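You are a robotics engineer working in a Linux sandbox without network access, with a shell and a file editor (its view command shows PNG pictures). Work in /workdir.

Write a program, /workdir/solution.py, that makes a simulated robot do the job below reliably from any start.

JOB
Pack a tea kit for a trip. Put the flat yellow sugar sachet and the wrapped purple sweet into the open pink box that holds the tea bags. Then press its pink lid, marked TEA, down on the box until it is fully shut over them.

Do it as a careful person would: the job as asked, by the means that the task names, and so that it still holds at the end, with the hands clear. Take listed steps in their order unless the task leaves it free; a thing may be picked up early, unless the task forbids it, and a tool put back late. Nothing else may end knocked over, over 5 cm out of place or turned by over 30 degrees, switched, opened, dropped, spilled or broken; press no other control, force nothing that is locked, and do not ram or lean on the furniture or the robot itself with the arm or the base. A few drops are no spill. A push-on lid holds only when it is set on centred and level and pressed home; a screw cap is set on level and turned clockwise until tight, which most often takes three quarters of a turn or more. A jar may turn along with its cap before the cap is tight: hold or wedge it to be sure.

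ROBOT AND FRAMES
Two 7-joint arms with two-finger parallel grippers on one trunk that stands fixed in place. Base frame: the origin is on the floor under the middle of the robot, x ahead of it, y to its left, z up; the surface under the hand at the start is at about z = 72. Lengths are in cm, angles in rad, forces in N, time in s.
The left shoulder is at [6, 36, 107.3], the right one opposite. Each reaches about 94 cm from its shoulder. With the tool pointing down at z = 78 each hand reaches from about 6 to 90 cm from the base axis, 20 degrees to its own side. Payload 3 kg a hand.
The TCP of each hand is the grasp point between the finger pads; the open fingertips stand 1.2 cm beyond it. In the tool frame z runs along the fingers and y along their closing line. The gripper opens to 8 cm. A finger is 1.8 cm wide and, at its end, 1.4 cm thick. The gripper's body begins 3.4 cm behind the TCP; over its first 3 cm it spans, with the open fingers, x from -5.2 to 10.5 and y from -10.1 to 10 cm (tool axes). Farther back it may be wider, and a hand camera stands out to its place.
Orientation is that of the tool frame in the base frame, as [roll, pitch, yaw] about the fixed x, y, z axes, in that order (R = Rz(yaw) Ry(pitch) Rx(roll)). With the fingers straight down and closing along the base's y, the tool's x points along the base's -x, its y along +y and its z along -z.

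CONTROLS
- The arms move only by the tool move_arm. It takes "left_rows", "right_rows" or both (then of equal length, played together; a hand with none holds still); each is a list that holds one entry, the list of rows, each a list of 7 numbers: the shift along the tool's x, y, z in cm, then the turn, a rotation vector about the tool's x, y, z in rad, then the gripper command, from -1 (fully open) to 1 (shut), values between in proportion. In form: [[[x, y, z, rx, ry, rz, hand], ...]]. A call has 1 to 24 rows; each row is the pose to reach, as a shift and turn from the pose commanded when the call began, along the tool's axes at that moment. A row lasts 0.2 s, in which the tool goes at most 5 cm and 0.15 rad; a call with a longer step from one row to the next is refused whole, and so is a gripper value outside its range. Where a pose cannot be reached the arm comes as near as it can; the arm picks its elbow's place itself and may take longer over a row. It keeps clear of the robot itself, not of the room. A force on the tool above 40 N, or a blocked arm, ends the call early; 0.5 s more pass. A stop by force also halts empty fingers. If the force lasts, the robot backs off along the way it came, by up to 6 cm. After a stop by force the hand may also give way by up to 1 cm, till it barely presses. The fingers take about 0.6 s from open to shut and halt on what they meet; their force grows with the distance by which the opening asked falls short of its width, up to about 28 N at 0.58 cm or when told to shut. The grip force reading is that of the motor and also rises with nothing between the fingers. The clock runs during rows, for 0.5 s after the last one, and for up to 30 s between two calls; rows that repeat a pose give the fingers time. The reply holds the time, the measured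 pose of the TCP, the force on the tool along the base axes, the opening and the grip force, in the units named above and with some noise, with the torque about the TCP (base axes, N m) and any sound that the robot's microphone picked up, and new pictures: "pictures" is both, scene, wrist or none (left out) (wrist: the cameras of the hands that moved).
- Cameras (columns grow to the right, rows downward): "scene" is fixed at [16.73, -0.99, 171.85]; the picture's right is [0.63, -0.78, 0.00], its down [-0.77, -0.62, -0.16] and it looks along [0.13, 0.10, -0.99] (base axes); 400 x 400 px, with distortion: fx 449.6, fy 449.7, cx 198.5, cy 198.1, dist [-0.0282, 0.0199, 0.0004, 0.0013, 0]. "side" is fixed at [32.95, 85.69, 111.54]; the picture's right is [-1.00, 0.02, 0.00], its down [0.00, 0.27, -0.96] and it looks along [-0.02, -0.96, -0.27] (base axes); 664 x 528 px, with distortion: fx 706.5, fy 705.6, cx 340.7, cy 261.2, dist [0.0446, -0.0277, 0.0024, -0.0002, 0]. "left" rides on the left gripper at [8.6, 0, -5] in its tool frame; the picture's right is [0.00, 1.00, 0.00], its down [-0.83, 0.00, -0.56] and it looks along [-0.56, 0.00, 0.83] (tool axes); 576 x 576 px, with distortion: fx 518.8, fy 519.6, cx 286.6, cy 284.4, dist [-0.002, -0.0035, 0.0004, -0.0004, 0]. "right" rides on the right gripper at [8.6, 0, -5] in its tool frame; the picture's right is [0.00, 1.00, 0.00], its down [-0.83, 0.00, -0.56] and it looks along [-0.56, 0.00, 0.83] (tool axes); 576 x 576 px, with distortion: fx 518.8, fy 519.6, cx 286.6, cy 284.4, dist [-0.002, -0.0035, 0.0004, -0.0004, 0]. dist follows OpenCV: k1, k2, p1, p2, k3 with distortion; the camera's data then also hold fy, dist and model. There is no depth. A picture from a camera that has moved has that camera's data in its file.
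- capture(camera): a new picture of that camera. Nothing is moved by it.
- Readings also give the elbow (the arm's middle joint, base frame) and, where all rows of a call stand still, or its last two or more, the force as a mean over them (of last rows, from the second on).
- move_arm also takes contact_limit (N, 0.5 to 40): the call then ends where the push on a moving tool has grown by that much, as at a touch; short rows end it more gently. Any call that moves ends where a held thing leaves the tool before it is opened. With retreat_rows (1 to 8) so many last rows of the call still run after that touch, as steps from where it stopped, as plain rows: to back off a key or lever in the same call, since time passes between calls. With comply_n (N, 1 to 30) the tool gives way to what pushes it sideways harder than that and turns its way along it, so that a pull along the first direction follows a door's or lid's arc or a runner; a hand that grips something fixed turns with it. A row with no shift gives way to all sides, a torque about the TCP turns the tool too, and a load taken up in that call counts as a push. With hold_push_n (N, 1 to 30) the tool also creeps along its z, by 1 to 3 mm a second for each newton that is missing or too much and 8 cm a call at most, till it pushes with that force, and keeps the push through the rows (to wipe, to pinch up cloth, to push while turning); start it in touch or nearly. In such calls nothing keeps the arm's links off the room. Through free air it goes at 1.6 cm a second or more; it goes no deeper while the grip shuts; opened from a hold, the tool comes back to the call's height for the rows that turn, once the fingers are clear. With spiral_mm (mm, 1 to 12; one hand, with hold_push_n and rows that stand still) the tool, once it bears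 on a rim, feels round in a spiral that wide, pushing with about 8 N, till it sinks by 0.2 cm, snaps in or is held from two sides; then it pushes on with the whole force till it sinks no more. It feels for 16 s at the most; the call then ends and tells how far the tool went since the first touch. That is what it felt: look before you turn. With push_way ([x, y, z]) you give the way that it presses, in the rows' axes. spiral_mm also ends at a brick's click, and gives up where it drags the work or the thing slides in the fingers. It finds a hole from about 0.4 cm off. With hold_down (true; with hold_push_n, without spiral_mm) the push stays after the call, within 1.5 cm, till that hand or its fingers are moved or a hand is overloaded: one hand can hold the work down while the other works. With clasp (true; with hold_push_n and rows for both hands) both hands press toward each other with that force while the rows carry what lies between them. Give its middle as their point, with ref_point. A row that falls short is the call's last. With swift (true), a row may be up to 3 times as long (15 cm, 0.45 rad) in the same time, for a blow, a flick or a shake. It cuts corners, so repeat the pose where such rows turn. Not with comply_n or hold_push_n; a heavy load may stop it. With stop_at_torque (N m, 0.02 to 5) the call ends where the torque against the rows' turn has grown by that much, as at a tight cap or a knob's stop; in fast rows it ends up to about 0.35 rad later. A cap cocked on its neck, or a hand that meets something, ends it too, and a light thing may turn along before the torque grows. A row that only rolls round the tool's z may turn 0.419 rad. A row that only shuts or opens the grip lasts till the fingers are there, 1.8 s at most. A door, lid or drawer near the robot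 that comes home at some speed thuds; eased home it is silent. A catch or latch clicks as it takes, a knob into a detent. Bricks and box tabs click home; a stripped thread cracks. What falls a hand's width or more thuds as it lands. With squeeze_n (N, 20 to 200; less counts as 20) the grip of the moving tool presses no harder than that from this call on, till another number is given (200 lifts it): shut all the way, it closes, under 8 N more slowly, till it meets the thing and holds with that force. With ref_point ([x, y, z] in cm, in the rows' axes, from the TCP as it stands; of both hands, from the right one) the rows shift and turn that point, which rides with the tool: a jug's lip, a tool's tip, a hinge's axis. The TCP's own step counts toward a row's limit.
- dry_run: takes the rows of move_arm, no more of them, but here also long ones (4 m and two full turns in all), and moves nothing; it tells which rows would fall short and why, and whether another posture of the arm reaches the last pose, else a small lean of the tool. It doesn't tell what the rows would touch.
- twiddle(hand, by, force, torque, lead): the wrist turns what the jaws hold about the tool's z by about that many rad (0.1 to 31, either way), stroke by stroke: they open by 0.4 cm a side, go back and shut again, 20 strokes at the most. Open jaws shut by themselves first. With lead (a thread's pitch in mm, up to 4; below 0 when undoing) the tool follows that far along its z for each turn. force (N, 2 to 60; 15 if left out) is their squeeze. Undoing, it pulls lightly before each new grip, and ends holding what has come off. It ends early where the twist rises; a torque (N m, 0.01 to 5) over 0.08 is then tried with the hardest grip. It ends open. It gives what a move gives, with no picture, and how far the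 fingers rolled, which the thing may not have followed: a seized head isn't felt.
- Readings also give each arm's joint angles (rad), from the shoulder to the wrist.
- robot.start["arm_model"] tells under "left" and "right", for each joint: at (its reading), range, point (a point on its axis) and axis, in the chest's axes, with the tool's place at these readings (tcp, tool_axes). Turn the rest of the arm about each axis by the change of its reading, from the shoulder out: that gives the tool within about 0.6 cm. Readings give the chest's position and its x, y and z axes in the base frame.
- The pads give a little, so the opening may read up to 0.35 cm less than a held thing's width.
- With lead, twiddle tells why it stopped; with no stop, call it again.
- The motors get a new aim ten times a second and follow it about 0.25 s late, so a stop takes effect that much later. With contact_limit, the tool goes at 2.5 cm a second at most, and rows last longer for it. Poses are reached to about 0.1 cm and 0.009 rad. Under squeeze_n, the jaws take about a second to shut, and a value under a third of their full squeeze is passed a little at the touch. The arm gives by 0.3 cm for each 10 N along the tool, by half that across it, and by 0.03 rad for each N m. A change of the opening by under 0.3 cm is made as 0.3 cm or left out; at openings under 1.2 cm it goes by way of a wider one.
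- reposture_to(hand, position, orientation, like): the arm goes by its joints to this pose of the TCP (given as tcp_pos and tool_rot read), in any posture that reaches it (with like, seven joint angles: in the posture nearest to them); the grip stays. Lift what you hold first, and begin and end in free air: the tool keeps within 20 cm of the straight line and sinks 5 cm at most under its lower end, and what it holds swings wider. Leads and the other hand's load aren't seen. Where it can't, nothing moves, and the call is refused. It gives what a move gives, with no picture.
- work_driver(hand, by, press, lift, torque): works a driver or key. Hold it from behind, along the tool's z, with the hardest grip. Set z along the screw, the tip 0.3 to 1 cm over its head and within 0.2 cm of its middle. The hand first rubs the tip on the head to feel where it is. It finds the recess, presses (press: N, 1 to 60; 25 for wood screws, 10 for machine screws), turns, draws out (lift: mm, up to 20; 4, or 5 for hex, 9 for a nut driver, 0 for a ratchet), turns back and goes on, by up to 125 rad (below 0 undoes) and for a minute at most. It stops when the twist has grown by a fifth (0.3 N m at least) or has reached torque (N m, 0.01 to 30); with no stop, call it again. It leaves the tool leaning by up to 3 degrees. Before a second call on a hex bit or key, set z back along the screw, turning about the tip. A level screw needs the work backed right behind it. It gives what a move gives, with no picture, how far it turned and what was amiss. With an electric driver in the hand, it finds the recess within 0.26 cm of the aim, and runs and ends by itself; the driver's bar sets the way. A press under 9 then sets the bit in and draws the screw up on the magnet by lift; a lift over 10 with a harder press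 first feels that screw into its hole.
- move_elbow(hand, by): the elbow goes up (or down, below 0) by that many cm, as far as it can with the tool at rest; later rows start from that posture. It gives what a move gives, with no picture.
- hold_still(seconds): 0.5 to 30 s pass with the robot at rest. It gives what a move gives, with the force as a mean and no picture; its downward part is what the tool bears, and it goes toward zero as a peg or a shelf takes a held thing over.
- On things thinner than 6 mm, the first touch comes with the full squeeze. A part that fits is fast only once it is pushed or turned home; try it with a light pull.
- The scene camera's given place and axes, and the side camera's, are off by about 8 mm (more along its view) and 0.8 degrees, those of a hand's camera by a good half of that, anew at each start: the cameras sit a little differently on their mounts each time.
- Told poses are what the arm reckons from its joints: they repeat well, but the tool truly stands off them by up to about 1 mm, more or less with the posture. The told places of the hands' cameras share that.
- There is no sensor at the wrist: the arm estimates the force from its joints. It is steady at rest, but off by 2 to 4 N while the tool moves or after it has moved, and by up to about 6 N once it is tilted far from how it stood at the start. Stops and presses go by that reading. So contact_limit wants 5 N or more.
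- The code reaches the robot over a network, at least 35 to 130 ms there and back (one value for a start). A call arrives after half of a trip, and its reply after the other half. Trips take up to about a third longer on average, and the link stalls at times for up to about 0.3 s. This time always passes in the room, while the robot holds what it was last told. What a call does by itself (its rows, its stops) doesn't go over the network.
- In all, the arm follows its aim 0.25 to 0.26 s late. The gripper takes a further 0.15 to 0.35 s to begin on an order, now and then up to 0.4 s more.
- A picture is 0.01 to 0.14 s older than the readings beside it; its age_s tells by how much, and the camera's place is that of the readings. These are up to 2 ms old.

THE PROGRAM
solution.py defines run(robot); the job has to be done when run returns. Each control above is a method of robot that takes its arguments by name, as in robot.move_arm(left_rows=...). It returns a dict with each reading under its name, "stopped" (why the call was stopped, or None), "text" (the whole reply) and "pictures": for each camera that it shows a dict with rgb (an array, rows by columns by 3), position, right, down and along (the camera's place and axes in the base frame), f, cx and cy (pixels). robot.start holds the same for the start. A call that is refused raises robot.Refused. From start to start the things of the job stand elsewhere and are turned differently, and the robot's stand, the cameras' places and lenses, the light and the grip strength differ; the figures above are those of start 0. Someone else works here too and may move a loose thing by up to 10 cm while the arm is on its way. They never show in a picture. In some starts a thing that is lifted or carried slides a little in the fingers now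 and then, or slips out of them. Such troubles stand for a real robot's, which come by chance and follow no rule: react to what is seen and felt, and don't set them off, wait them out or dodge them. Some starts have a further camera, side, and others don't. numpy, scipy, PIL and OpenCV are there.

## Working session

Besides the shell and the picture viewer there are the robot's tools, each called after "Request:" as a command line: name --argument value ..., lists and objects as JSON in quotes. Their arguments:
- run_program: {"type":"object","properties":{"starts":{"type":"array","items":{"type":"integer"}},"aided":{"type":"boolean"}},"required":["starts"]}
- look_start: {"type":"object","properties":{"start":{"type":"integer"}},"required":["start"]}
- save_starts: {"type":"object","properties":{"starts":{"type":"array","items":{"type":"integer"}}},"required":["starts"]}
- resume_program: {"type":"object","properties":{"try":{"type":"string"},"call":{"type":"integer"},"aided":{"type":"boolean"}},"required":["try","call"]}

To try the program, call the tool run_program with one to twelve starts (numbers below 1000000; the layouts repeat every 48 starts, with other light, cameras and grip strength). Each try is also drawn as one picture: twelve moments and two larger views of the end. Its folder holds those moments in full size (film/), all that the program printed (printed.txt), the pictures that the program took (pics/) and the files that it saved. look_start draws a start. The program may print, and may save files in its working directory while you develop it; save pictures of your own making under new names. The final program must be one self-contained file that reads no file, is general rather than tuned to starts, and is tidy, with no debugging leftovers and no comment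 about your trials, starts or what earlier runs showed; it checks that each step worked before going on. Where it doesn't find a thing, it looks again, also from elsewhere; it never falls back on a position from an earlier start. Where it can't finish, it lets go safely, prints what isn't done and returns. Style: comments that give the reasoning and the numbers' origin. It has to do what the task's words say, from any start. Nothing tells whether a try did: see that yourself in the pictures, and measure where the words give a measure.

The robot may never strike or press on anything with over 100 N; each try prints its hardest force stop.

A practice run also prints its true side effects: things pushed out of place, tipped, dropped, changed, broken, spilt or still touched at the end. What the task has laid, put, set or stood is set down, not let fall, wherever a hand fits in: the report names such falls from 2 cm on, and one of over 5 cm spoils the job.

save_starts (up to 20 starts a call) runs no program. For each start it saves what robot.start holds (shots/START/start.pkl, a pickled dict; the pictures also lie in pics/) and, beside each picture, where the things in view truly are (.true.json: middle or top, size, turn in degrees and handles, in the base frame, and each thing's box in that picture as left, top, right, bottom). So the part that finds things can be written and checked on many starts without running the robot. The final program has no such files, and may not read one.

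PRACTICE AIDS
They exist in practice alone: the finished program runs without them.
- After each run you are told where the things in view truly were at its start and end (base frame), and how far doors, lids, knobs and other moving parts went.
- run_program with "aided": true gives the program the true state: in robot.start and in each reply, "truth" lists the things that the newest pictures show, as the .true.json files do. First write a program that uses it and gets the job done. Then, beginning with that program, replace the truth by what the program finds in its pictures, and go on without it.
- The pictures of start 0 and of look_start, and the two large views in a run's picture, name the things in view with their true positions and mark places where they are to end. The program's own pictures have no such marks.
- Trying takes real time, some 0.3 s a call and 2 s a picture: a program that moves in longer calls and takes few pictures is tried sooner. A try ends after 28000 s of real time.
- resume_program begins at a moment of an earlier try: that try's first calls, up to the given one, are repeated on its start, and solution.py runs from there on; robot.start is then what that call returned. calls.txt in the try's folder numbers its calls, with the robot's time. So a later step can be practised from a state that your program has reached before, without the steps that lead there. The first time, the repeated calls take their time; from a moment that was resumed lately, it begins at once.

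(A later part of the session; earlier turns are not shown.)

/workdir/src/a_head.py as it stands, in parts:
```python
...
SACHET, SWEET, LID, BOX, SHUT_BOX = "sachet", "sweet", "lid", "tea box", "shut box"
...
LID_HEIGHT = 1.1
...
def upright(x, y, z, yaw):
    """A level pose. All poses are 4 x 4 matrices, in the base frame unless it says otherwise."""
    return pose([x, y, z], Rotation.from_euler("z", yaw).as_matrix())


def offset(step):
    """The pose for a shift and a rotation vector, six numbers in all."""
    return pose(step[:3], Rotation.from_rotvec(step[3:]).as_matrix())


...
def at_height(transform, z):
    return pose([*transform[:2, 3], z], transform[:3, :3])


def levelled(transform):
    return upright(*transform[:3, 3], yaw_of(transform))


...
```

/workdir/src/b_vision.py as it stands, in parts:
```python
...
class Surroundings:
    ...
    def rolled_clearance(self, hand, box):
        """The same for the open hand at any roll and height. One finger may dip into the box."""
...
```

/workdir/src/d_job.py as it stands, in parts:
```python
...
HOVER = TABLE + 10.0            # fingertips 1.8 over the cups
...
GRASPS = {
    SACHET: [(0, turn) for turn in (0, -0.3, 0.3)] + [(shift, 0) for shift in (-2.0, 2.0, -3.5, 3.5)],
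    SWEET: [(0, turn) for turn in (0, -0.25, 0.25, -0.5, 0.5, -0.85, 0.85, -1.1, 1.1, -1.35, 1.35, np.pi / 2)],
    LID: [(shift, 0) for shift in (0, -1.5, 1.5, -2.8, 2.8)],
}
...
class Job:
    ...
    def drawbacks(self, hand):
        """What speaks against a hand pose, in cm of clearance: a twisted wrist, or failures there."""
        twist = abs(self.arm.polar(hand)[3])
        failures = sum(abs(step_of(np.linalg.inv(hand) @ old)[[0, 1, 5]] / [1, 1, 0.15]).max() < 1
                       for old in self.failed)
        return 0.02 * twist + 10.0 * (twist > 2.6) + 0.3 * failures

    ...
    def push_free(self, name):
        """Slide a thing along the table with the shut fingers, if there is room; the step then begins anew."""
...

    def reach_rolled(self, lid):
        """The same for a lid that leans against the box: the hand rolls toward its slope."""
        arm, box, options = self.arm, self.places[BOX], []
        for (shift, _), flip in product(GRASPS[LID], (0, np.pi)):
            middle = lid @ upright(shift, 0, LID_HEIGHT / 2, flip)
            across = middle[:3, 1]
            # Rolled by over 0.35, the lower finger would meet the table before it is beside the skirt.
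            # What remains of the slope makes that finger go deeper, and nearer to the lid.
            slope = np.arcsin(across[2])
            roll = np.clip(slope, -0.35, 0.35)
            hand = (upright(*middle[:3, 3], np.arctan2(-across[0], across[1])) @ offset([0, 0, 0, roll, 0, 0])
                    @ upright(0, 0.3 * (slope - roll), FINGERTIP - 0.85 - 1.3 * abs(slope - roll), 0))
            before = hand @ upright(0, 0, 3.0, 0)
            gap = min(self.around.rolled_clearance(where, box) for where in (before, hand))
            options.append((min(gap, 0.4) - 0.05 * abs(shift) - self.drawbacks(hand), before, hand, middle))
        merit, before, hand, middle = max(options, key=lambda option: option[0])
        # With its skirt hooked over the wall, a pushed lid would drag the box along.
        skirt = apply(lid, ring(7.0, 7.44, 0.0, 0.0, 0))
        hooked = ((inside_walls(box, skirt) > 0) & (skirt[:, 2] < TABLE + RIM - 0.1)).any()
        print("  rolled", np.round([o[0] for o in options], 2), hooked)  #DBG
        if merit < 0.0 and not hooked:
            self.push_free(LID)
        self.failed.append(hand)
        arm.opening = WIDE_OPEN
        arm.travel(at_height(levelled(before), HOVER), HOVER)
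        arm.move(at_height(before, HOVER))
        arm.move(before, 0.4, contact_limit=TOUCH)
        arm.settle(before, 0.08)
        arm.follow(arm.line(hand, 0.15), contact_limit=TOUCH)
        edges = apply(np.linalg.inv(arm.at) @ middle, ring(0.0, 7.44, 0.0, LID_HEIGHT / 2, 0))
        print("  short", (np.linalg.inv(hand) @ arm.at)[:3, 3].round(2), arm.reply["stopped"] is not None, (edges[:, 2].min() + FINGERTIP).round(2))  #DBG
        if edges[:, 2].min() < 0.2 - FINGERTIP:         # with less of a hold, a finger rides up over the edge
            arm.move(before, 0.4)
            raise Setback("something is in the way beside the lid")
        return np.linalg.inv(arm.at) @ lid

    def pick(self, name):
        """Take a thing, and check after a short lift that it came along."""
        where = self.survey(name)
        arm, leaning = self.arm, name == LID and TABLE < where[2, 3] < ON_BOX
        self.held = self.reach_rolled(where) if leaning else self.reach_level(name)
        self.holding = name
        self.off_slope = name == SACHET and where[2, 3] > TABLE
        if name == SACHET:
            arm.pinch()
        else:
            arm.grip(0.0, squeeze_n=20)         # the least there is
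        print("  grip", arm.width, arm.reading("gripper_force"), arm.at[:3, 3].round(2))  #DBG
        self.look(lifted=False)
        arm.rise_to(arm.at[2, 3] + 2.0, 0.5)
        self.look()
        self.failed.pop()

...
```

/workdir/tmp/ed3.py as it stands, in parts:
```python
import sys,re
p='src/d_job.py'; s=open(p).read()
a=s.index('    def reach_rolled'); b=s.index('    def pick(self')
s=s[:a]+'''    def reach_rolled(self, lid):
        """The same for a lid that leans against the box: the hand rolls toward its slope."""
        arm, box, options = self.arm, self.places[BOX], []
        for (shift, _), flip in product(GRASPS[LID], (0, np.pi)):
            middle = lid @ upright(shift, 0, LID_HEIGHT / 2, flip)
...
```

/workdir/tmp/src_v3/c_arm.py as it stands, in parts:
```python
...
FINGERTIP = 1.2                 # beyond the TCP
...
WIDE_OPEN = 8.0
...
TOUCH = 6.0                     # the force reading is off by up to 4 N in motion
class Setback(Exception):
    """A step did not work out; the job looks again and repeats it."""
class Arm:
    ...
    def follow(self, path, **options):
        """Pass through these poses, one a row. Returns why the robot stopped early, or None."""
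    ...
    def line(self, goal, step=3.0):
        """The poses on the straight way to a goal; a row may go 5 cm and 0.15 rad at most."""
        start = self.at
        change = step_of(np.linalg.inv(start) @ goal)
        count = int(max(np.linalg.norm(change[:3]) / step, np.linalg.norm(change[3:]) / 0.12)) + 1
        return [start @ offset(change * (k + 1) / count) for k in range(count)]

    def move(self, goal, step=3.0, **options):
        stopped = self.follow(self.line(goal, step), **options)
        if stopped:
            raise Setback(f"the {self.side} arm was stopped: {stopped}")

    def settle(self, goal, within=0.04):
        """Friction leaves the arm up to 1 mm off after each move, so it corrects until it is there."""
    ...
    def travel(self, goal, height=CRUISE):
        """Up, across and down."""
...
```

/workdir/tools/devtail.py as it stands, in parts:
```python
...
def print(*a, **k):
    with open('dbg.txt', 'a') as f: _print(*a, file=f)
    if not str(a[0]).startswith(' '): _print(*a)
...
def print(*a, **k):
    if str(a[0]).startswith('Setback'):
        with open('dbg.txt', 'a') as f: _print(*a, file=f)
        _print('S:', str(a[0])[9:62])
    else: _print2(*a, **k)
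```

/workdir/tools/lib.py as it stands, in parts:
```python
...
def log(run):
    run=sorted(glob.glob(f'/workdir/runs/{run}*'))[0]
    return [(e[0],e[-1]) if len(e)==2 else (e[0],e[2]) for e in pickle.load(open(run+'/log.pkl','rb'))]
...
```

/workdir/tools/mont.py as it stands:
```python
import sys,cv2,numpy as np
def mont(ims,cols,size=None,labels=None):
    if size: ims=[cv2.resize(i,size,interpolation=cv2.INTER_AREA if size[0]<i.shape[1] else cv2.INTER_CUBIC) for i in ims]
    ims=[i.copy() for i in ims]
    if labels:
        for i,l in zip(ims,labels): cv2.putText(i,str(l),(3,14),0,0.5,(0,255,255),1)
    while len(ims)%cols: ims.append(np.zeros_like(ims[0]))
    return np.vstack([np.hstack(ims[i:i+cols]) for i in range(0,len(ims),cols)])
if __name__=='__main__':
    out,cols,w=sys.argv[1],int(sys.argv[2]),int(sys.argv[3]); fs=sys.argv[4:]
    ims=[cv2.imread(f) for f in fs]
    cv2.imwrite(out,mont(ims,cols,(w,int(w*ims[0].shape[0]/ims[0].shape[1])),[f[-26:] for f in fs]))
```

Request:
resume_program --try "055_start4" --call 271 --aided true

```text
start 4: the program ran to its end; ended at 884 s after 206 calls; force stops 0; side effects: tea box/cap is still touched; picture: runs/056_start4/film.png
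truly, at the start (base frame, cm): yellow sugar sachet middle [45.0, -15.0, 72.3]; pink tea box top [49.5, 3.5, 72.3], turned 8.0 degrees; wrapped sweet middle [34.0, 0.6, 72.5], turned -119.0 degrees; pink tea box middle [49.5, 3.5, 74.3], turned 8.0 degrees; pink sugar box lid middle [66.5, -10.0, 76.5], turned 28.0 degrees; sponge middle [62.0, -33.0, 73.6]; gold-banded cup middle [59.2, 22.8, 75.5], turned 165.0 degrees; pink sugar box middle [66.5, -10.0, 74.3], turned 28.0 degrees; water bottle middle [75.0, -36.0, 82.6], turned -90.0 degrees; gold-banded cup middle [61.6, 12.6, 75.5], turned 175.0 degrees; pink tea box lid middle [44.0, 24.0, 72.5], turned -90.0 degrees; tea bag middle [49.5, 3.5, 74.4]; tea bag middle [49.5, 3.5, 73.6]; tea bag middle [49.5, 3.5, 72.8]; kettle base contact middle [86.5, -13.0, 74.6], slid to -0.0 (shut 0.0, open 0.4); small paper scrap middle [75.4, 37.7, 72.1], its own corners [[74.9, 38.8, 72.1], [74.9, 36.6, 72.1], [75.9, 36.6, 72.1], [75.9, 38.8, 72.0]], 100% lying open
truly, at the end (base frame, cm): yellow sugar sachet middle [47.4, 2.8, 75.2]; pink tea box top [47.5, 2.9, 72.3], turned -22.0 degrees; wrapped sweet middle [46.2, 4.8, 74.9], turned -115.0 degrees; pink tea box middle [47.5, 2.9, 74.3], turned -22.0 degrees; pink tea box lid middle [41.5, 59.3, 99.2], turned 34.0 degrees; teaspoon middle [65.0, -51.0, 72.7], turned 3.0 degrees; teaspoon middle [64.0, -46.0, 72.7], turned -1.0 degrees; sponge middle [62.0, -33.0, 73.6]
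truly, parts that move: kettle base contact slides from 0 (shut) to 4 (open) mm: -0 at the start, -0 to -0 on the way, -0 at the end
S: the lid is not in the fingers.
S: the lid is not in the fingers.
S: the lid is nowhere to be seen.
S: the lid is nowhere to be seen.
055_start4:271 False
```

Request:
resume_program --try "055_start2" --call 375 --aided true

```text
start 2: the program ran to its end; ended at 870 s after 102 calls; force stops 0; side effects: none; picture: runs/057_start2/film.png
truly, at the start (base frame, cm): yellow sugar sachet middle [40.0, -10.0, 72.3]; pink tea box top [41.4, 9.0, 72.3], turned -66.0 degrees; wrapped sweet middle [35.4, -21.9, 72.5], turned -34.0 degrees; pink tea box middle [41.4, 9.0, 74.3], turned -66.0 degrees; lid middle [70.0, -31.0, 93.0], turned -90.0 degrees; water bottle middle [70.0, -31.0, 82.6], turned -90.0 degrees; sponge middle [57.0, -28.0, 73.6]; pink sugar box lid middle [61.5, -5.0, 76.5], turned 28.0 degrees; gold-banded cup middle [54.2, 27.8, 75.5], turned 165.0 degrees; teaspoon middle [59.0, -41.0, 72.7], turned -1.0 degrees; pink sugar box middle [61.5, -5.0, 74.3], turned 28.0 degrees; gold-banded cup middle [56.6, 17.6, 75.5], turned 175.0 degrees; black kettle base cord middle [82.4, -29.6, 72.9]; teaspoon middle [60.0, -46.0, 72.7], turned 3.0 degrees; pink tea box lid middle [39.0, 29.0, 72.5], turned -90.0 degrees; kettle base contact middle [81.5, -8.0, 74.6], slid to -0.0 (shut 0.0, open 0.4)
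truly, at the end (base frame, cm): yellow sugar sachet middle [39.4, 9.9, 75.0]; pink tea box top [39.4, 10.0, 72.3], turned -73.0 degrees; wrapped sweet middle [38.8, 8.1, 75.3], turned -7.0 degrees; pink tea box middle [39.4, 10.0, 74.3], turned -73.0 degrees; teaspoon middle [60.0, -46.0, 72.7], turned 3.0 degrees; teaspoon middle [59.0, -41.0, 72.7], turned -1.0 degrees; gold-banded cup middle [54.2, 27.8, 75.5], turned 165.0 degrees
truly, parts that move: kettle base contact slides from 0 (shut) to 4 (open) mm: -0 at the start, -0 to -0 on the way, -0 at the end; socket switch turns from 0 (shut) to 14 (open) degrees: 0 at the start, 0 to 0 on the way, 0 at the end
S: the lid had to be pushed free first.
S: the lid has to be laid down and taken anew.
055_start2:375 True
```

Request:
resume_program --try "055_start1" --call 152 --aided true

```text
start 1: the program ran to its end; ended at 1008 s after 402 calls; force stops 0; side effects: none; picture: runs/058_start1/film.png
truly, at the start (base frame, cm): yellow sugar sachet middle [35.0, -10.0, 72.3]; pink tea box top [33.6, 14.6, 72.3], turned -49.0 degrees; wrapped sweet middle [26.5, -18.7, 72.5], turned 171.0 degrees; pink tea box middle [33.6, 14.6, 74.3], turned -49.0 degrees; pink sugar box lid middle [56.5, -5.0, 76.5], turned 28.0 degrees; gold-banded cup middle [49.2, 27.8, 75.5], turned 165.0 degrees; pink sugar box middle [56.5, -5.0, 74.3], turned 28.0 degrees; lid middle [65.0, -31.0, 93.0], turned -90.0 degrees; gold-banded cup middle [51.6, 17.6, 75.5], turned 175.0 degrees; pink tea box lid middle [34.0, 29.0, 72.5], turned -90.0 degrees; sponge middle [52.0, -28.0, 73.6]; tea bag middle [33.6, 14.6, 74.4]; water bottle middle [65.0, -31.0, 82.6], turned -90.0 degrees; tea bag middle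 [33.6, 14.6, 73.6]; small paper scrap middle [65.4, 42.7, 72.1], its own corners [[64.9, 43.8, 72.1], [64.9, 41.6, 72.1], [65.9, 41.6, 72.1], [65.9, 43.8, 72.0]], 100% lying open; tea bag middle [33.6, 14.6, 72.8]
truly, at the end (base frame, cm): yellow sugar sachet middle [35.0, 16.2, 75.1]; pink tea box top [35.0, 16.1, 72.3], turned -48.0 degrees; wrapped sweet middle [36.0, 13.5, 74.6], turned -176.0 degrees; pink tea box middle [35.0, 16.1, 74.3], turned -48.0 degrees; teaspoon middle [55.0, -46.0, 72.7], turned 3.0 degrees; teaspoon middle [54.0, -41.0, 72.7], turned -1.0 degrees; lid middle [65.0, -31.0, 93.0], turned -90.0 degrees; gold-banded cup middle [49.2, 27.8, 75.5], turned 165.0 degrees; water bottle middle [65.0, -31.0, 82.6], turned -90.0 degrees; pink tea box lid middle [33.0, 28.4, 72.5], turned -65.0 degrees; sponge middle [52.0, -28.0, 73.6]; clear zip bag middle [63.1, 85.5, 72.9]; paper napkin middle [62.7, 85.3, 72.5], its own corners [[58.2, 90.7, 72.4], [59.9, 79.0, 72.5], [67.2, 80.0, 72.5], [65.6, 91.7, 72.5]], 100% lying open
truly, parts that move: kettle base contact slides from 0 (shut) to 4 (open) mm: -0 at the start, -0 to -0 on the way, -0 at the end
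S: the lid is not in the fingers.
S: the lid had to be pushed free first.
S: the right arm was stopped: stopped in row 4 (right ha
S: the lid had to be pushed free first.
S: the lid had to be pushed free first.
S: the lid has to be laid down and taken anew.
S: the lid did not slide over the rim.
S: the lid did not slide over the rim.
S: the lid did not slide over the rim.
S: the lid did not slide over the rim.
S: the lid did not slide over the rim.
S: the lid did not slide over the rim.
055_start1:152 False
```

```bash
cd /workdir; for d in runs/05[678]_*; do echo == $d; grep -E "Setback|rolled|short|push|grip|aside|survey|beside|held lid" $d/dbg.txt | cut -c1-130 | head -40; done
```

```text
== runs/056_start4
  survey lid (array([52.51, 12.39, 74.4 ]), 8.4) 0
  box beside [ 0.02  0.02  0.01  0.   -0.   -0.01] 0.84
  rolled [-3.18 -0.23 -2.13 -0.06 -3.2  -0.61 -1.15  0.23 -3.34 -1.37] False
  short [ 0.06 -0.06  0.17] True 0.37
  grip 3.55 17.7 [49.87 11.65 75.52]
   held lid [-2.728  0.996 -1.943 -0.331 -0.571  3.065] 0.02 0.05 3.53
Setback: the lid is not in the fingers.
  survey lid (array([52.45, 12.56, 75.  ]), -173.0) 0
  box beside [ 0.44  2.06  0.01 -0.   -0.    0.09] 0.69
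  grip 0.36 20.1 [52.57 11.61 77.84]
   held lid [-0.058  0.    -2.221  0.    -0.002  0.   ] 0.0 0.0 0.36
Setback: the lid is not in the fingers.
Setback: the lid is nowhere to be seen.
Setback: the lid is nowhere to be seen.
== runs/057_start2
  survey lid (array([45.66, 11.51, 74.2 ]), -73.1) 0
  box beside [0.02 0.02 0.   0.   0.   0.02] 0.77
  rolled [-11.41  -1.35 -11.6   -1.54 -11.09  -1.03 -11.68  -1.62 -10.46  -0.4 ] False
  push 24 (3.97, array([47.2,  4.3]), array([44.2, 14. ]))
Setback: the lid had to be pushed free first.
  survey lid (array([43.  , 20.37, 72.  ]), -66.8) 4
  grip 7.34 19.4 [43.64 18.99 73.37]
   held lid [ 1.5   -0.017 -1.324  0.002 -0.     0.003] 0.69 0.96 7.34
   held lid [ 1.502 -0.017 -1.324  0.002 -0.     0.003] 0.94 0.95 7.34
Setback: the lid has to be laid down and taken anew.
   held lid [ 1.502 -0.017 -1.324  0.002  0.     0.003] 0.94 0.95 7.34
  aside [39.  24.4] 1.12
   held lid [ 1.501 -0.006 -1.308  0.003 -0.001  0.009] 0.76 0.91 7.34
  survey lid (array([38.9 , 24.51, 72.  ]), 113.1) 4
  grip 7.34 17.9 [38.9  24.49 73.43]
   held lid [ 0.035 -0.041 -1.463  0.027 -0.05   0.029] 0.59 0.57 7.34
   held lid [ 0.011 -0.005 -1.73  -0.014  0.001 -0.003] 0.12 0.88 7.34
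   held lid [ 0.014 -0.004 -1.736 -0.014 -0.    -0.003] 0.69 0.73 7.34
   held lid [ 0.021 -0.008 -1.742 -0.013 -0.001 -0.001] 0.49 0.49 7.34
   held lid [ 0.019 -0.009 -1.74  -0.013 -0.    -0.001] 0.46 0.48 7.34
   held lid [ 0.02  -0.009 -1.74  -0.013 -0.    -0.001] 0.47 0.48 7.34
== runs/058_start1
  survey lid (array([39.73, 16.51, 74.2 ]), -50.3) 0
  box beside [-0.04  0.    0.02 -0.    0.   -0.01] 0.74
  rolled [  0.39  -9.65   0.32  -9.73  -0.64 -10.68   0.21  -9.83  -1.45 -11.5 ] False
  short [-0.05 -0.02  0.2 ] False 0.33
  grip 2.75 12.9 [39.71 16.55 75.9 ]
   held lid [-0.62  -1.191 -2.342 -0.382 -0.093 -0.027] 0.02 0.11 2.51
Setback: the lid is not in the fingers.
  survey lid (array([43.25, 18.69, 72.  ]), -63.5) 4
  box beside [-0.21  1.99  0.02  0.    0.    0.03] 0.97
  push 8 (-0.67, array([40. , 25.2]), array([41.8, 21.6]))
Setback: the lid had to be pushed free first.
  survey lid (array([44.53, 15.99, 72.  ]), -64.0) 4
  box beside [ 0.01  0.02  0.02  0.    0.   -0.  ] 0.99
  push 0
Setback: the right arm was stopped: stopped in row 4 (right hand): the force on the tool changed by as much as was asked; the comm
  survey lid (array([44.52, 15.94, 72.  ]), -63.9) 4
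  box beside [ 0.05 -0.02  0.02  0.    0.    0.  ] 1.0
  push 19 (3.24, array([47.1,  9.1]), array([41.8, 19.9]))
Setback: the lid had to be pushed free first.
  survey lid (array([39.76, 26.07, 72.  ]), -64.4) 4
  box beside [-0.07 -0.    0.01  0.    0.   -0.  ] 1.0
  push 11 (5.06, array([42.9, 19.5]), array([41.2, 23.2]))
Setback: the lid had to be pushed free first.
  survey lid (array([38.42, 28.9 , 72.  ]), -64.5) 4
  grip 7.37 19.0 [37.81 30.26 73.41]
   held lid [ 1.482  0.006 -1.299 -0.003 -0.006 -0.002] 0.18 0.96 7.37
   held lid [ 1.482  0.01  -1.301 -0.005 -0.005 -0.001] 0.9 0.92 7.37
Setback: the lid has to be laid down and taken anew.
   held lid [ 1.482  0.011 -1.301 -0.005 -0.005 -0.001] 0.92 0.92 7.37
  aside [34.4 28.9] 0.41
   held lid [ 1.277  0.01  -2.418 -0.001  0.293 -0.003] 0.0 0.87 7.3
  survey lid (array([34.31, 29.29, 72.  ]), -64.7) 4
  grip 7.37 18.9 [34.36 29.32 73.43]
   held lid [ 0.072  0.006 -1.327  0.    -0.002  0.001] 0.38 0.93 7.37
   held lid [ 0.075  0.007 -1.328 -0.001 -0.001  0.001] 0.94 0.96 7.37
   held lid [ 0.075  0.01  -1.33  -0.002 -0.    -0.   ] 0.58 0.58 7.37
   held lid [ 0.076  0.01  -1.329 -0.002  0.    -0.   ] 0.57 0.58 7.37
   held lid [ 0.074  0.011 -1.33  -0.003 -0.    -0.   ] 0.58 0.58 7.37
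   held lid [ 0.076  0.01  -1.329 -0.002  0.    -0.   ] 0.58 0.58 7.37
Setback: the lid did not slide over the rim.
```

```bash
cd /workdir; grep -E "Setback|aim|seat|inside|calib|   box|look lid" runs/058_start1/dbg.txt | cut -c1-150 | sed -n '12,75p'; grep -E "calib|mount" runs/055_start1/dbg.txt
```

```text
  look lid right [38.35 29.03] (array([38.42, 28.9 , 72.  ]), -64.5)
Setback: the lid has to be laid down and taken anew.
  look lid right [34.35 29.09] (array([34.31, 29.29, 72.  ]), -64.7)
   box [ 0.022 -0.017  0.024 -0.    -0.     0.002] 0.93
   box [-0.006  0.009  0.025 -0.    -0.     0.001] 0.95
   box [ 0.004 -0.025  0.027 -0.    -0.    -0.002] 0.96
  aim [-0.034 -0.028  0.057  0.006  0.002 -0.005]
   box [ 0.011  0.049  0.026  0.    -0.     0.001] 0.96
  seat True [34.99 16.11 76.69] 0.003 [-0.006 -0.028 -0.005]
Setback: the lid did not slide over the rim.
   inside sachet [12.79 13.18 13.99 13.4 ] [0. 0. 0. 0.]
   inside sweet [4.24 3.03 3.68 2.58] [0. 0. 0. 0.]
  look lid right [33.6  28.47] (array([33.62, 28.45, 72.  ]), -64.7)
   box [-0.056 -0.032  0.016 -0.    -0.     0.   ] 0.95
   box [-0.    -0.008  0.016 -0.    -0.     0.001] 0.95
   box [ 0.019 -0.01   0.017 -0.    -0.     0.001] 0.93
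  aim [-0.058  0.004 -0.001 -0.002 -0.002 -0.004]
   box [-0.005  0.02   0.016 -0.    -0.     0.001] 0.94
  seat True [34.94 16.12 76.68] 0.003 [ 0.05  -0.025 -0.003]
Setback: the lid did not slide over the rim.
   inside sachet [12.8  13.11 13.99 13.43] [0. 0. 0. 0.]
   inside sweet [4.21 2.99 3.63 2.59] [0. 0. 0. 0.]
  look lid right [32.81 28.47] (array([32.84, 28.5 , 72.  ]), -64.9)
   box [-0.075 -0.023  0.018 -0.    -0.     0.002] 0.99
   box [-0.011  0.019  0.021 -0.    -0.     0.   ] 1.0
   box [ 0.042 -0.016  0.021  0.    -0.    -0.001] 0.99
  aim [0.016 0.023 0.001 0.005 0.004 0.002]
   box [-0.025  0.043  0.022  0.    -0.    -0.001] 0.99
  seat True [34.92 16.16 76.69] 0.006 [0.053 0.028 0.001]
Setback: the lid did not slide over the rim.
   inside sachet [12.75 13.11 14.01 13.42] [0. 0. 0. 0.]
   inside sweet [4.14 2.9  3.61 2.56] [0. 0. 0. 0.]
  look lid right [32.76 28.48] (array([32.84, 28.5 , 72.  ]), -64.5)
   box [-0.042 -0.009  0.02  -0.    -0.    -0.001] 0.92
   box [-0.028 -0.013  0.024 -0.    -0.     0.001] 0.94
   box [ 0.007 -0.     0.018 -0.    -0.    -0.001] 0.95
  aim [-0.062 -0.     0.019  0.003  0.001  0.003]
   box [ 0.011  0.009  0.013 -0.    -0.    -0.001] 0.97
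  seat True [34.91 16.15 76.66] 0.003 [ 0.06   0.032 -0.006]
Setback: the lid did not slide over the rim.
   inside sachet [12.75 13.19 13.96 13.43] [0. 0. 0. 0.]
   inside sweet [4.12 2.97 3.63 2.59] [0. 0. 0. 0.]
  look lid right [32.88 28.53] (array([32.9 , 28.52, 72.  ]), -64.7)
   box [-0.052  0.011  0.027 -0.    -0.     0.   ] 0.93
   box [ 0.003 -0.009  0.019 -0.    -0.    -0.001] 0.94
   box [ 0.002  0.012  0.019 -0.    -0.     0.002] 0.95
  aim [-0.028 -0.05   0.012 -0.006  0.001 -0.005]
   box [-0.01   0.005  0.02  -0.    -0.    -0.003] 0.96
  seat True [34.9  16.17 76.68] 0.003 [0.053 0.046 0.001]
Setback: the lid did not slide over the rim.
   inside sachet [12.77 13.12 13.99 13.43] [0. 0. 0. 0.]
   inside sweet [4.08 3.   3.61 2.6 ] [0. 0. 0. 0.]
  look lid right [32.9 28.5] (array([32.96, 28.48, 72.  ]), -65.0)
   box [-0.044 -0.024  0.016 -0.    -0.     0.001] 0.92
   box [-0.015  0.024  0.023 -0.    -0.     0.001] 0.93
   box [ 0.001 -0.013  0.02  -0.    -0.    -0.002] 0.94
  aim [-0.037 -0.01   0.023  0.006 -0.005 -0.004]
   box [ 0.002  0.031  0.035  0.    -0.    -0.   ] 0.97
  seat True [34.96 16.2  76.7 ] 0.005 [ 0.026 -0.005 -0.003]
Setback: the lid did not slide over the rim.
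  calib right [ 0.284 -0.421  0.004 -0.177  0.104  0.138 -0.003 -0.009 -0.01 ] [1.   0.89 1.   1.  ]
  mount right [8.43688, 0.24644, 5.03388, 1.88786, -1.87725, -0.59299]
  calib left [ 0.974 -0.314  0.004  0.28  -0.556 -1.369 -0.008  0.    -0.003] [0.91 1.   1.   0.99]
  mount left [9.77936, -0.13007, 5.68967, 1.87836, -1.87371, -0.58552]
```

```bash
cd /workdir/tools; python3 - <<'EOF'
from lib import *
L=pickle.load(open(glob.glob('/workdir/runs/058*')[0]+'/log.pkl','rb')); ims=[]
for i,(t,k,r) in enumerate(L):
    if 'set_lid_on/check_box' in t and r.get('truth'):
        q={x['name']:x for x in r['truth'] if 'centre' in x}
        print(i,r['right_tcp_pos'],r['right_ft_force'],r['right_joint angles'],[(n[-8:],q[n]['centre'],q[n].get('yaw'),q[n].get('tilt'),q[n].get('foot_top_z')) for n in ('pink tea box','pink tea box lid') if n in q])
        ims.append(np.asarray(r['pictures']['right']['rgb'])[...,::-1].astype(np.uint8))
    if 'is_packed' in t and r.get('pictures') and len(ims)==2: ims.append(np.asarray(r['pictures']['right']['rgb'])[...,::-1].astype(np.uint8)); print([x for x in r['truth'] if 'bag' in x['name'] or 'sweet' in x['name']])
cv2.imwrite('/workdir/tmp/a.png',mont(ims[:3],3))
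EOF
```

```text
142 [34.89, 16.14, 78.17] [0.5, 2.0, 0.6] [0.602, 0.684, 0.45, 1.993, -0.518, 0.583, -0.908] [(' tea box', [34.9, 16.0, 74.3], -48.0, 0, [72.0, 76.6]), (' box lid', [35.0, 16.0, 77.3], -47.0, 180, [76.7, 77.9])]
144 [34.94, 16.16, 78.02] [0.0, 1.8, 1.4] [0.606, 0.686, 0.445, 1.993, -0.524, 0.578, -0.902] [(' tea box', [34.9, 16.1, 74.3], -48.0, 0, [72.0, 76.6]), (' box lid', [35.0, 16.0, 77.2], -47.0, 180, [76.6, 77.7])]
[{'name': 'wrapped sweet', 'centre': [36.0, 13.4, 74.6], 'size': [3.6, 2.0, 1.1], 'yaw': -176.0, 'tilt': 39, 'foot_top_z': [73.0, 76.2]}, {'name': 'tea bag', 'centre': [34.9, 16.3, 74.4], 'corners': [[38.2, 15.8, 74.2], [35.0, 19.5, 74.9], [31.8, 17.0, 74.4], [35.1, 13.0, 74.0]], 'top_z': 75.0}, {'name': 'tea bag', 'centre': [34.9, 16.4, 73.6], 'corners': [[38.1, 15.8, 73.5], [34.6, 19.7, 73.8], [31.7, 16.9, 73.6], [35.0, 13.1, 73.5]], 'top_z': 74.0}, {'name': 'tea bag', 'centre': [34.9, 16.4, 72.8], 'corners': [[38.1, 15.7, 72.8], [35.2, 19.6, 72.8], [31.7, 17.1, 72.8], [34.6, 13.2, 72.7]], 'top_z': 73.2}, {'name': 'clear zip bag', 'centre': [63.1, 85.5, 72.9], 'corners': [[70.1, 77.7, 72.3], [68.9, 94.1, 72.3], [56.6, 93.3, 72.5], [57.7, 76.8, 72.5]], 'top_z': 74.1}]
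192 [35.0, 15.98, 78.77] [-1.3, 0.5, -1.4] [0.583, 0.668, 0.464, 2.009, -0.511, 0.574, -0.92] [(' tea box', [34.9, 16.1, 74.3], -48.0, 0, [72.0, 76.6]), (' box lid', [35.0, 16.0, 77.4], -47.0, 180, [76.8, 78.0])]
197 [34.99, 16.05, 78.55] [0.0, -0.1, 0.6] [0.586, 0.674, 0.461, 2.005, -0.515, 0.572, -0.916] [(' tea box', [35.0, 16.1, 74.3], -48.0, 0, [72.0, 76.6]), (' box lid', [35.0, 16.1, 77.2], -47.0, 180, [76.6, 77.7])]
240 [34.89, 16.11, 78.91] [-0.3, 0.8, -0.6] [0.574, 0.674, 0.482, 1.997, -0.538, 0.604, -0.892] [(' tea box', [35.0, 16.1, 74.3], -48.0, 0, [72.0, 76.6]), (' box lid', [34.9, 16.1, 77.4], -48.0, 180, [76.8, 78.0])]
242 [34.92, 16.17, 78.7] [-1.1, 0.4, 0.9] [0.576, 0.679, 0.478, 1.993, -0.539, 0.6, -0.89] [(' tea box', [35.0, 16.1, 74.3], -48.0, 0, [72.0, 76.6]), (' box lid', [35.0, 16.1, 77.2], -48.0, 180, [76.6, 77.7])]
285 [34.97, 16.1, 78.24] [-1.2, 0.9, 0.6] [0.583, 0.689, 0.469, 1.988, -0.539, 0.599, -0.888] [(' tea box', [35.0, 16.1, 74.3], -48.0, 0, [72.0, 76.6]), (' box lid', [35.0, 16.0, 77.4], -48.0, 180, [76.8, 77.9])]
291 [34.91, 16.15, 78.02] [-2.9, 1.1, 0.5] [0.585, 0.695, 0.468, 1.986, -0.545, 0.597, -0.892] [(' tea box', [35.0, 16.1, 74.3], -48.0, 0, [72.0, 76.6]), (' box lid', [35.0, 16.1, 77.2], -47.0, 180, [76.6, 77.7])]
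341 [34.99, 16.16, 78.26] [-1.1, 1.0, -0.1] [0.567, 0.691, 0.483, 1.995, -0.578, 0.585, -0.874] [(' tea box', [35.0, 16.1, 74.3], -48.0, 0, [72.0, 76.6]), (' box lid', [35.0, 16.1, 77.4], -47.0, 180, [76.8, 77.9])]
344 [34.91, 16.15, 78.05] [-2.4, 0.9, 1.8] [0.567, 0.698, 0.483, 1.991, -0.572, 0.59, -0.871] [(' tea box', [35.0, 16.1, 74.3], -48.0, 0, [72.0, 76.6]), (' box lid', [35.0, 16.1, 77.2], -48.0, 180, [76.6, 77.7])]
388 [34.98, 16.15, 78.16] [-1.9, 1.2, -0.2] [0.597, 0.686, 0.454, 1.988, -0.508, 0.59, -0.916] [(' tea box', [35.0, 16.1, 74.3], -48.0, 0, [72.0, 76.6]), (' box lid', [35.0, 16.1, 77.4], -48.0, 179, [76.7, 78.0])]
391 [34.96, 16.2, 77.98] [-3.0, 0.9, 0.5] [0.611, 0.689, 0.442, 1.986, -0.52, 0.586, -0.902] [(' tea box', [35.0, 16.1, 74.3], -48.0, 0, [72.0, 76.6]), (' box lid', [35.0, 16.1, 77.2], -48.0, 180, [76.6, 77.7])]
```

View /workdir/tmp/a.png

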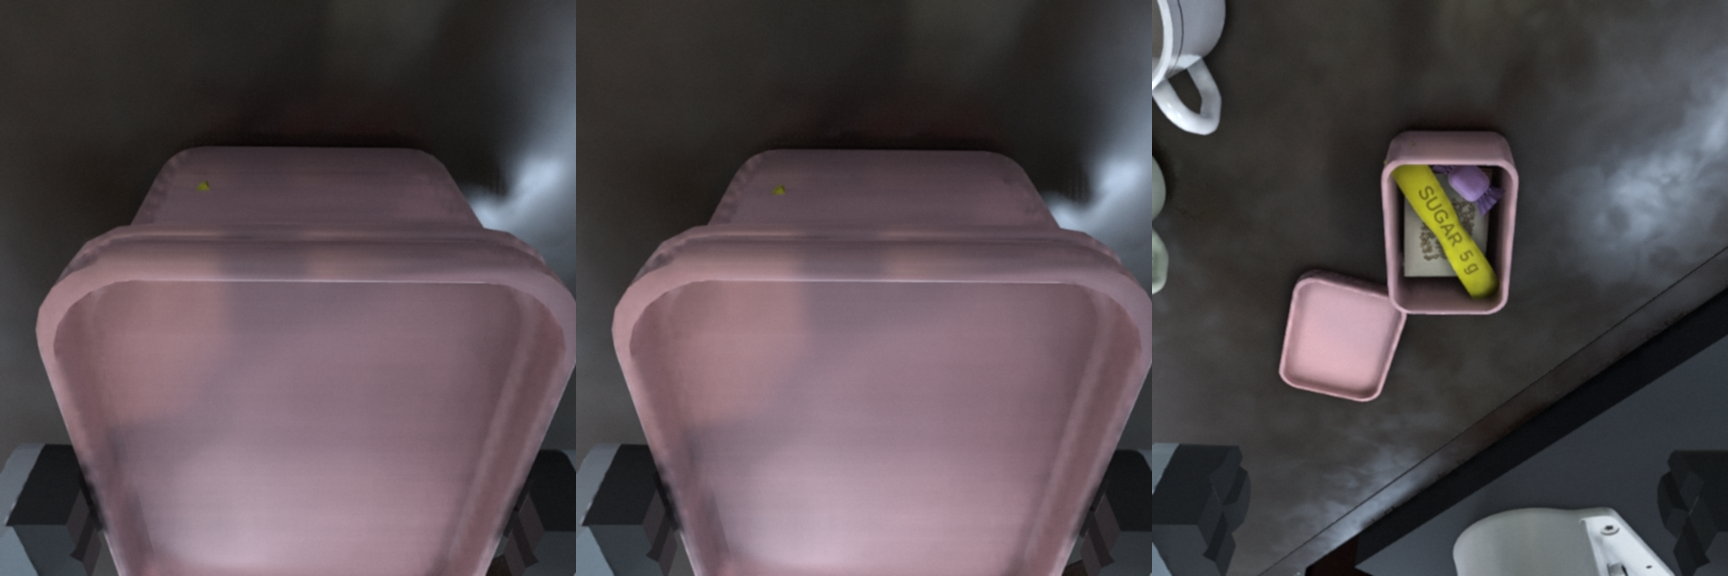

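```bash
cd /workdir; cat > tmp/ed4.py <<'EOF'
p='src/d_job.py'; s=open(p).read()
a=s.index('    def reach_rolled'); b=s.index('    def pick(self')
s=s[:a]+'''    def reach_rolled(self, lid):
        """The same for a lid that leans against the box: the hand rolls toward its slope.

        Rolled by over 0.38, the lower finger meets the table before it is beside the skirt, and a lid
        that is a further 0.28 out of line may be squeezed out; that one is better pushed off. Hooked
        over the box's wall, where a push would drag the box along, the lid slopes by only 0.63.
        """
        arm, options = self.arm, []
        for (shift, _), flip in product(GRASPS[LID], (0, np.pi)):
            middle = lid @ upright(shift, 0, LID_HEIGHT / 2, flip)
            slope, yaw = np.arcsin(middle[2, 1]), np.arctan2(-middle[0, 1], middle[1, 1])
            rolled = upright(*middle[:3, 3], yaw) @ offset([0, 0, 0, np.clip(slope, -0.38, 0.38), 0, 0])
            # The fingertips go from 2.15 short of the lid's middle to 0.3 beyond its underside.
            way = [rolled @ upright(0, 0, FINGERTIP + z, 0) for z in (2.15, -0.85)]
            gap = min(self.around.rolled_clearance(hand, self.places[BOX]) for hand in way)
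            options.append((min(gap, 0.4) - 0.05 * abs(shift) - self.drawbacks(way[1]) - (abs(slope) > 0.66), *way))
        merit, before, hand = max(options, key=lambda option: option[0])
        print("  rolled", np.round([o[0] for o in options], 2), round(slope, 2))  #DBG
        if merit < -0.2:
            self.push_free(LID)
        self.failed.append(hand)
        arm.opening = WIDE_OPEN
        arm.travel(at_height(levelled(before), HOVER), HOVER)
        arm.move(at_height(before, HOVER))
        arm.move(before, 0.4, contact_limit=TOUCH)
        arm.settle(before, 0.08)
        arm.follow(arm.line(hand, 0.15), contact_limit=TOUCH)
        print("  short", (np.linalg.inv(hand) @ arm.at)[:3, 3].round(2), arm.reply["stopped"] is not None)  #DBG
        if (np.linalg.inv(hand) @ arm.at)[2, 3] > 0.3:          # the table stops the lower finger by up to 0.15
            arm.move(before, 0.4)
            raise Setback("something is in the way beside the lid")
        return np.linalg.inv(arm.at) @ lid

'''+s[b:]
open(p,'w').write(s)
EOF
python3 tmp/ed4.py; tools/build.sh final; cd tools; python3 - <<'EOF'
from lib import *
L=pickle.load(open('/workdir/runs/055_start1/log.pkl','rb')); ims=[]
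for i,(t,k,r) in enumerate(L):
    if 444<i<495 and r.get('pictures') and r.get('truth'):
        q={x['name']:x for x in r['truth'] if 'centre' in x}
        print(i,t[-40:],[(n[-8:],q[n]['centre'],q[n].get('yaw'),q[n].get('tilt')) for n in ('pink tea box','pink tea box lid') if n in q])
        p=list(r['pictures'].values())[0]; ims.append(cv2.resize(np.asarray(p['rgb'])[...,::-1].astype(np.uint8),(400,400)))
cv2.imwrite('/workdir/tmp/a.png',mont(ims[4:12],4))
EOF
```

```text
1312 solution.py
446 y/views_round/find/look/look/move/follow [(' tea box', [34.8, 10.3, 74.3], -63.0, 0), (' box lid', [39.3, 13.6, 74.8], -59.0, 40)]
448 pick/survey/views_round/look/move/follow [(' tea box', [34.8, 10.3, 74.3], -63.0, 0), (' box lid', [39.3, 13.6, 74.8], -59.0, 40)]
450 pick/survey/views_round/look/move/follow [(' tea box', [34.8, 10.3, 74.3], -63.0, 0), (' box lid', [39.3, 13.6, 74.8], -59.0, 40)]
452 pick/survey/views_round/look/move/follow [(' tea box', [34.8, 10.3, 74.3], -63.0, 0), (' box lid', [39.3, 13.6, 74.8], -59.0, 40)]
461 y/views_round/find/look/look/move/follow [(' tea box', [34.8, 10.2, 74.3], -64.0, 0), (' box lid', [39.2, 13.6, 74.8], -59.0, 40)]
463 pick/survey/views_round/look/move/follow [(' tea box', [34.8, 10.2, 74.3], -64.0, 0), (' box lid', [39.2, 13.6, 74.8], -59.0, 40)]
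465 pick/survey/views_round/look/move/follow [(' tea box', [34.8, 10.2, 74.3], -64.0, 0), (' box lid', [39.2, 13.6, 74.8], -59.0, 40)]
467 pick/survey/views_round/look/move/follow [(' tea box', [34.8, 10.2, 74.3], -64.0, 0), (' box lid', [39.2, 13.6, 74.8], -59.0, 40)]
479 y/views_round/find/look/look/move/follow [(' tea box', [32.7, 12.5, 74.3], -57.0, 0), (' box lid', [33.4, 22.9, 74.5], -58.0, 33)]
482 tch/pick/survey/views_round/find/guesses [(' tea box', [32.7, 12.5, 74.3], -57.0, 0)]
484 y/views_round/find/look/look/move/follow [(' tea box', [32.7, 12.5, 74.3], -57.0, 0)]
486 y/views_round/find/look/look/move/follow [(' tea box', [32.7, 12.5, 74.3], -57.0, 0), (' box lid', [33.4, 22.9, 74.5], -58.0, 33)]
488 y/views_round/find/look/look/move/follow [(' tea box', [32.7, 12.5, 74.3], -57.0, 0)]
490 y/views_round/find/look/look/move/follow [(' tea box', [32.7, 12.5, 74.3], -57.0, 0), (' box lid', [33.4, 22.9, 74.5], -58.0, 33)]
492 y/views_round/find/look/look/move/follow [(' tea box', [32.7, 12.5, 74.3], -57.0, 0), (' box lid', [33.4, 22.9, 74.5], -58.0, 33)]
```

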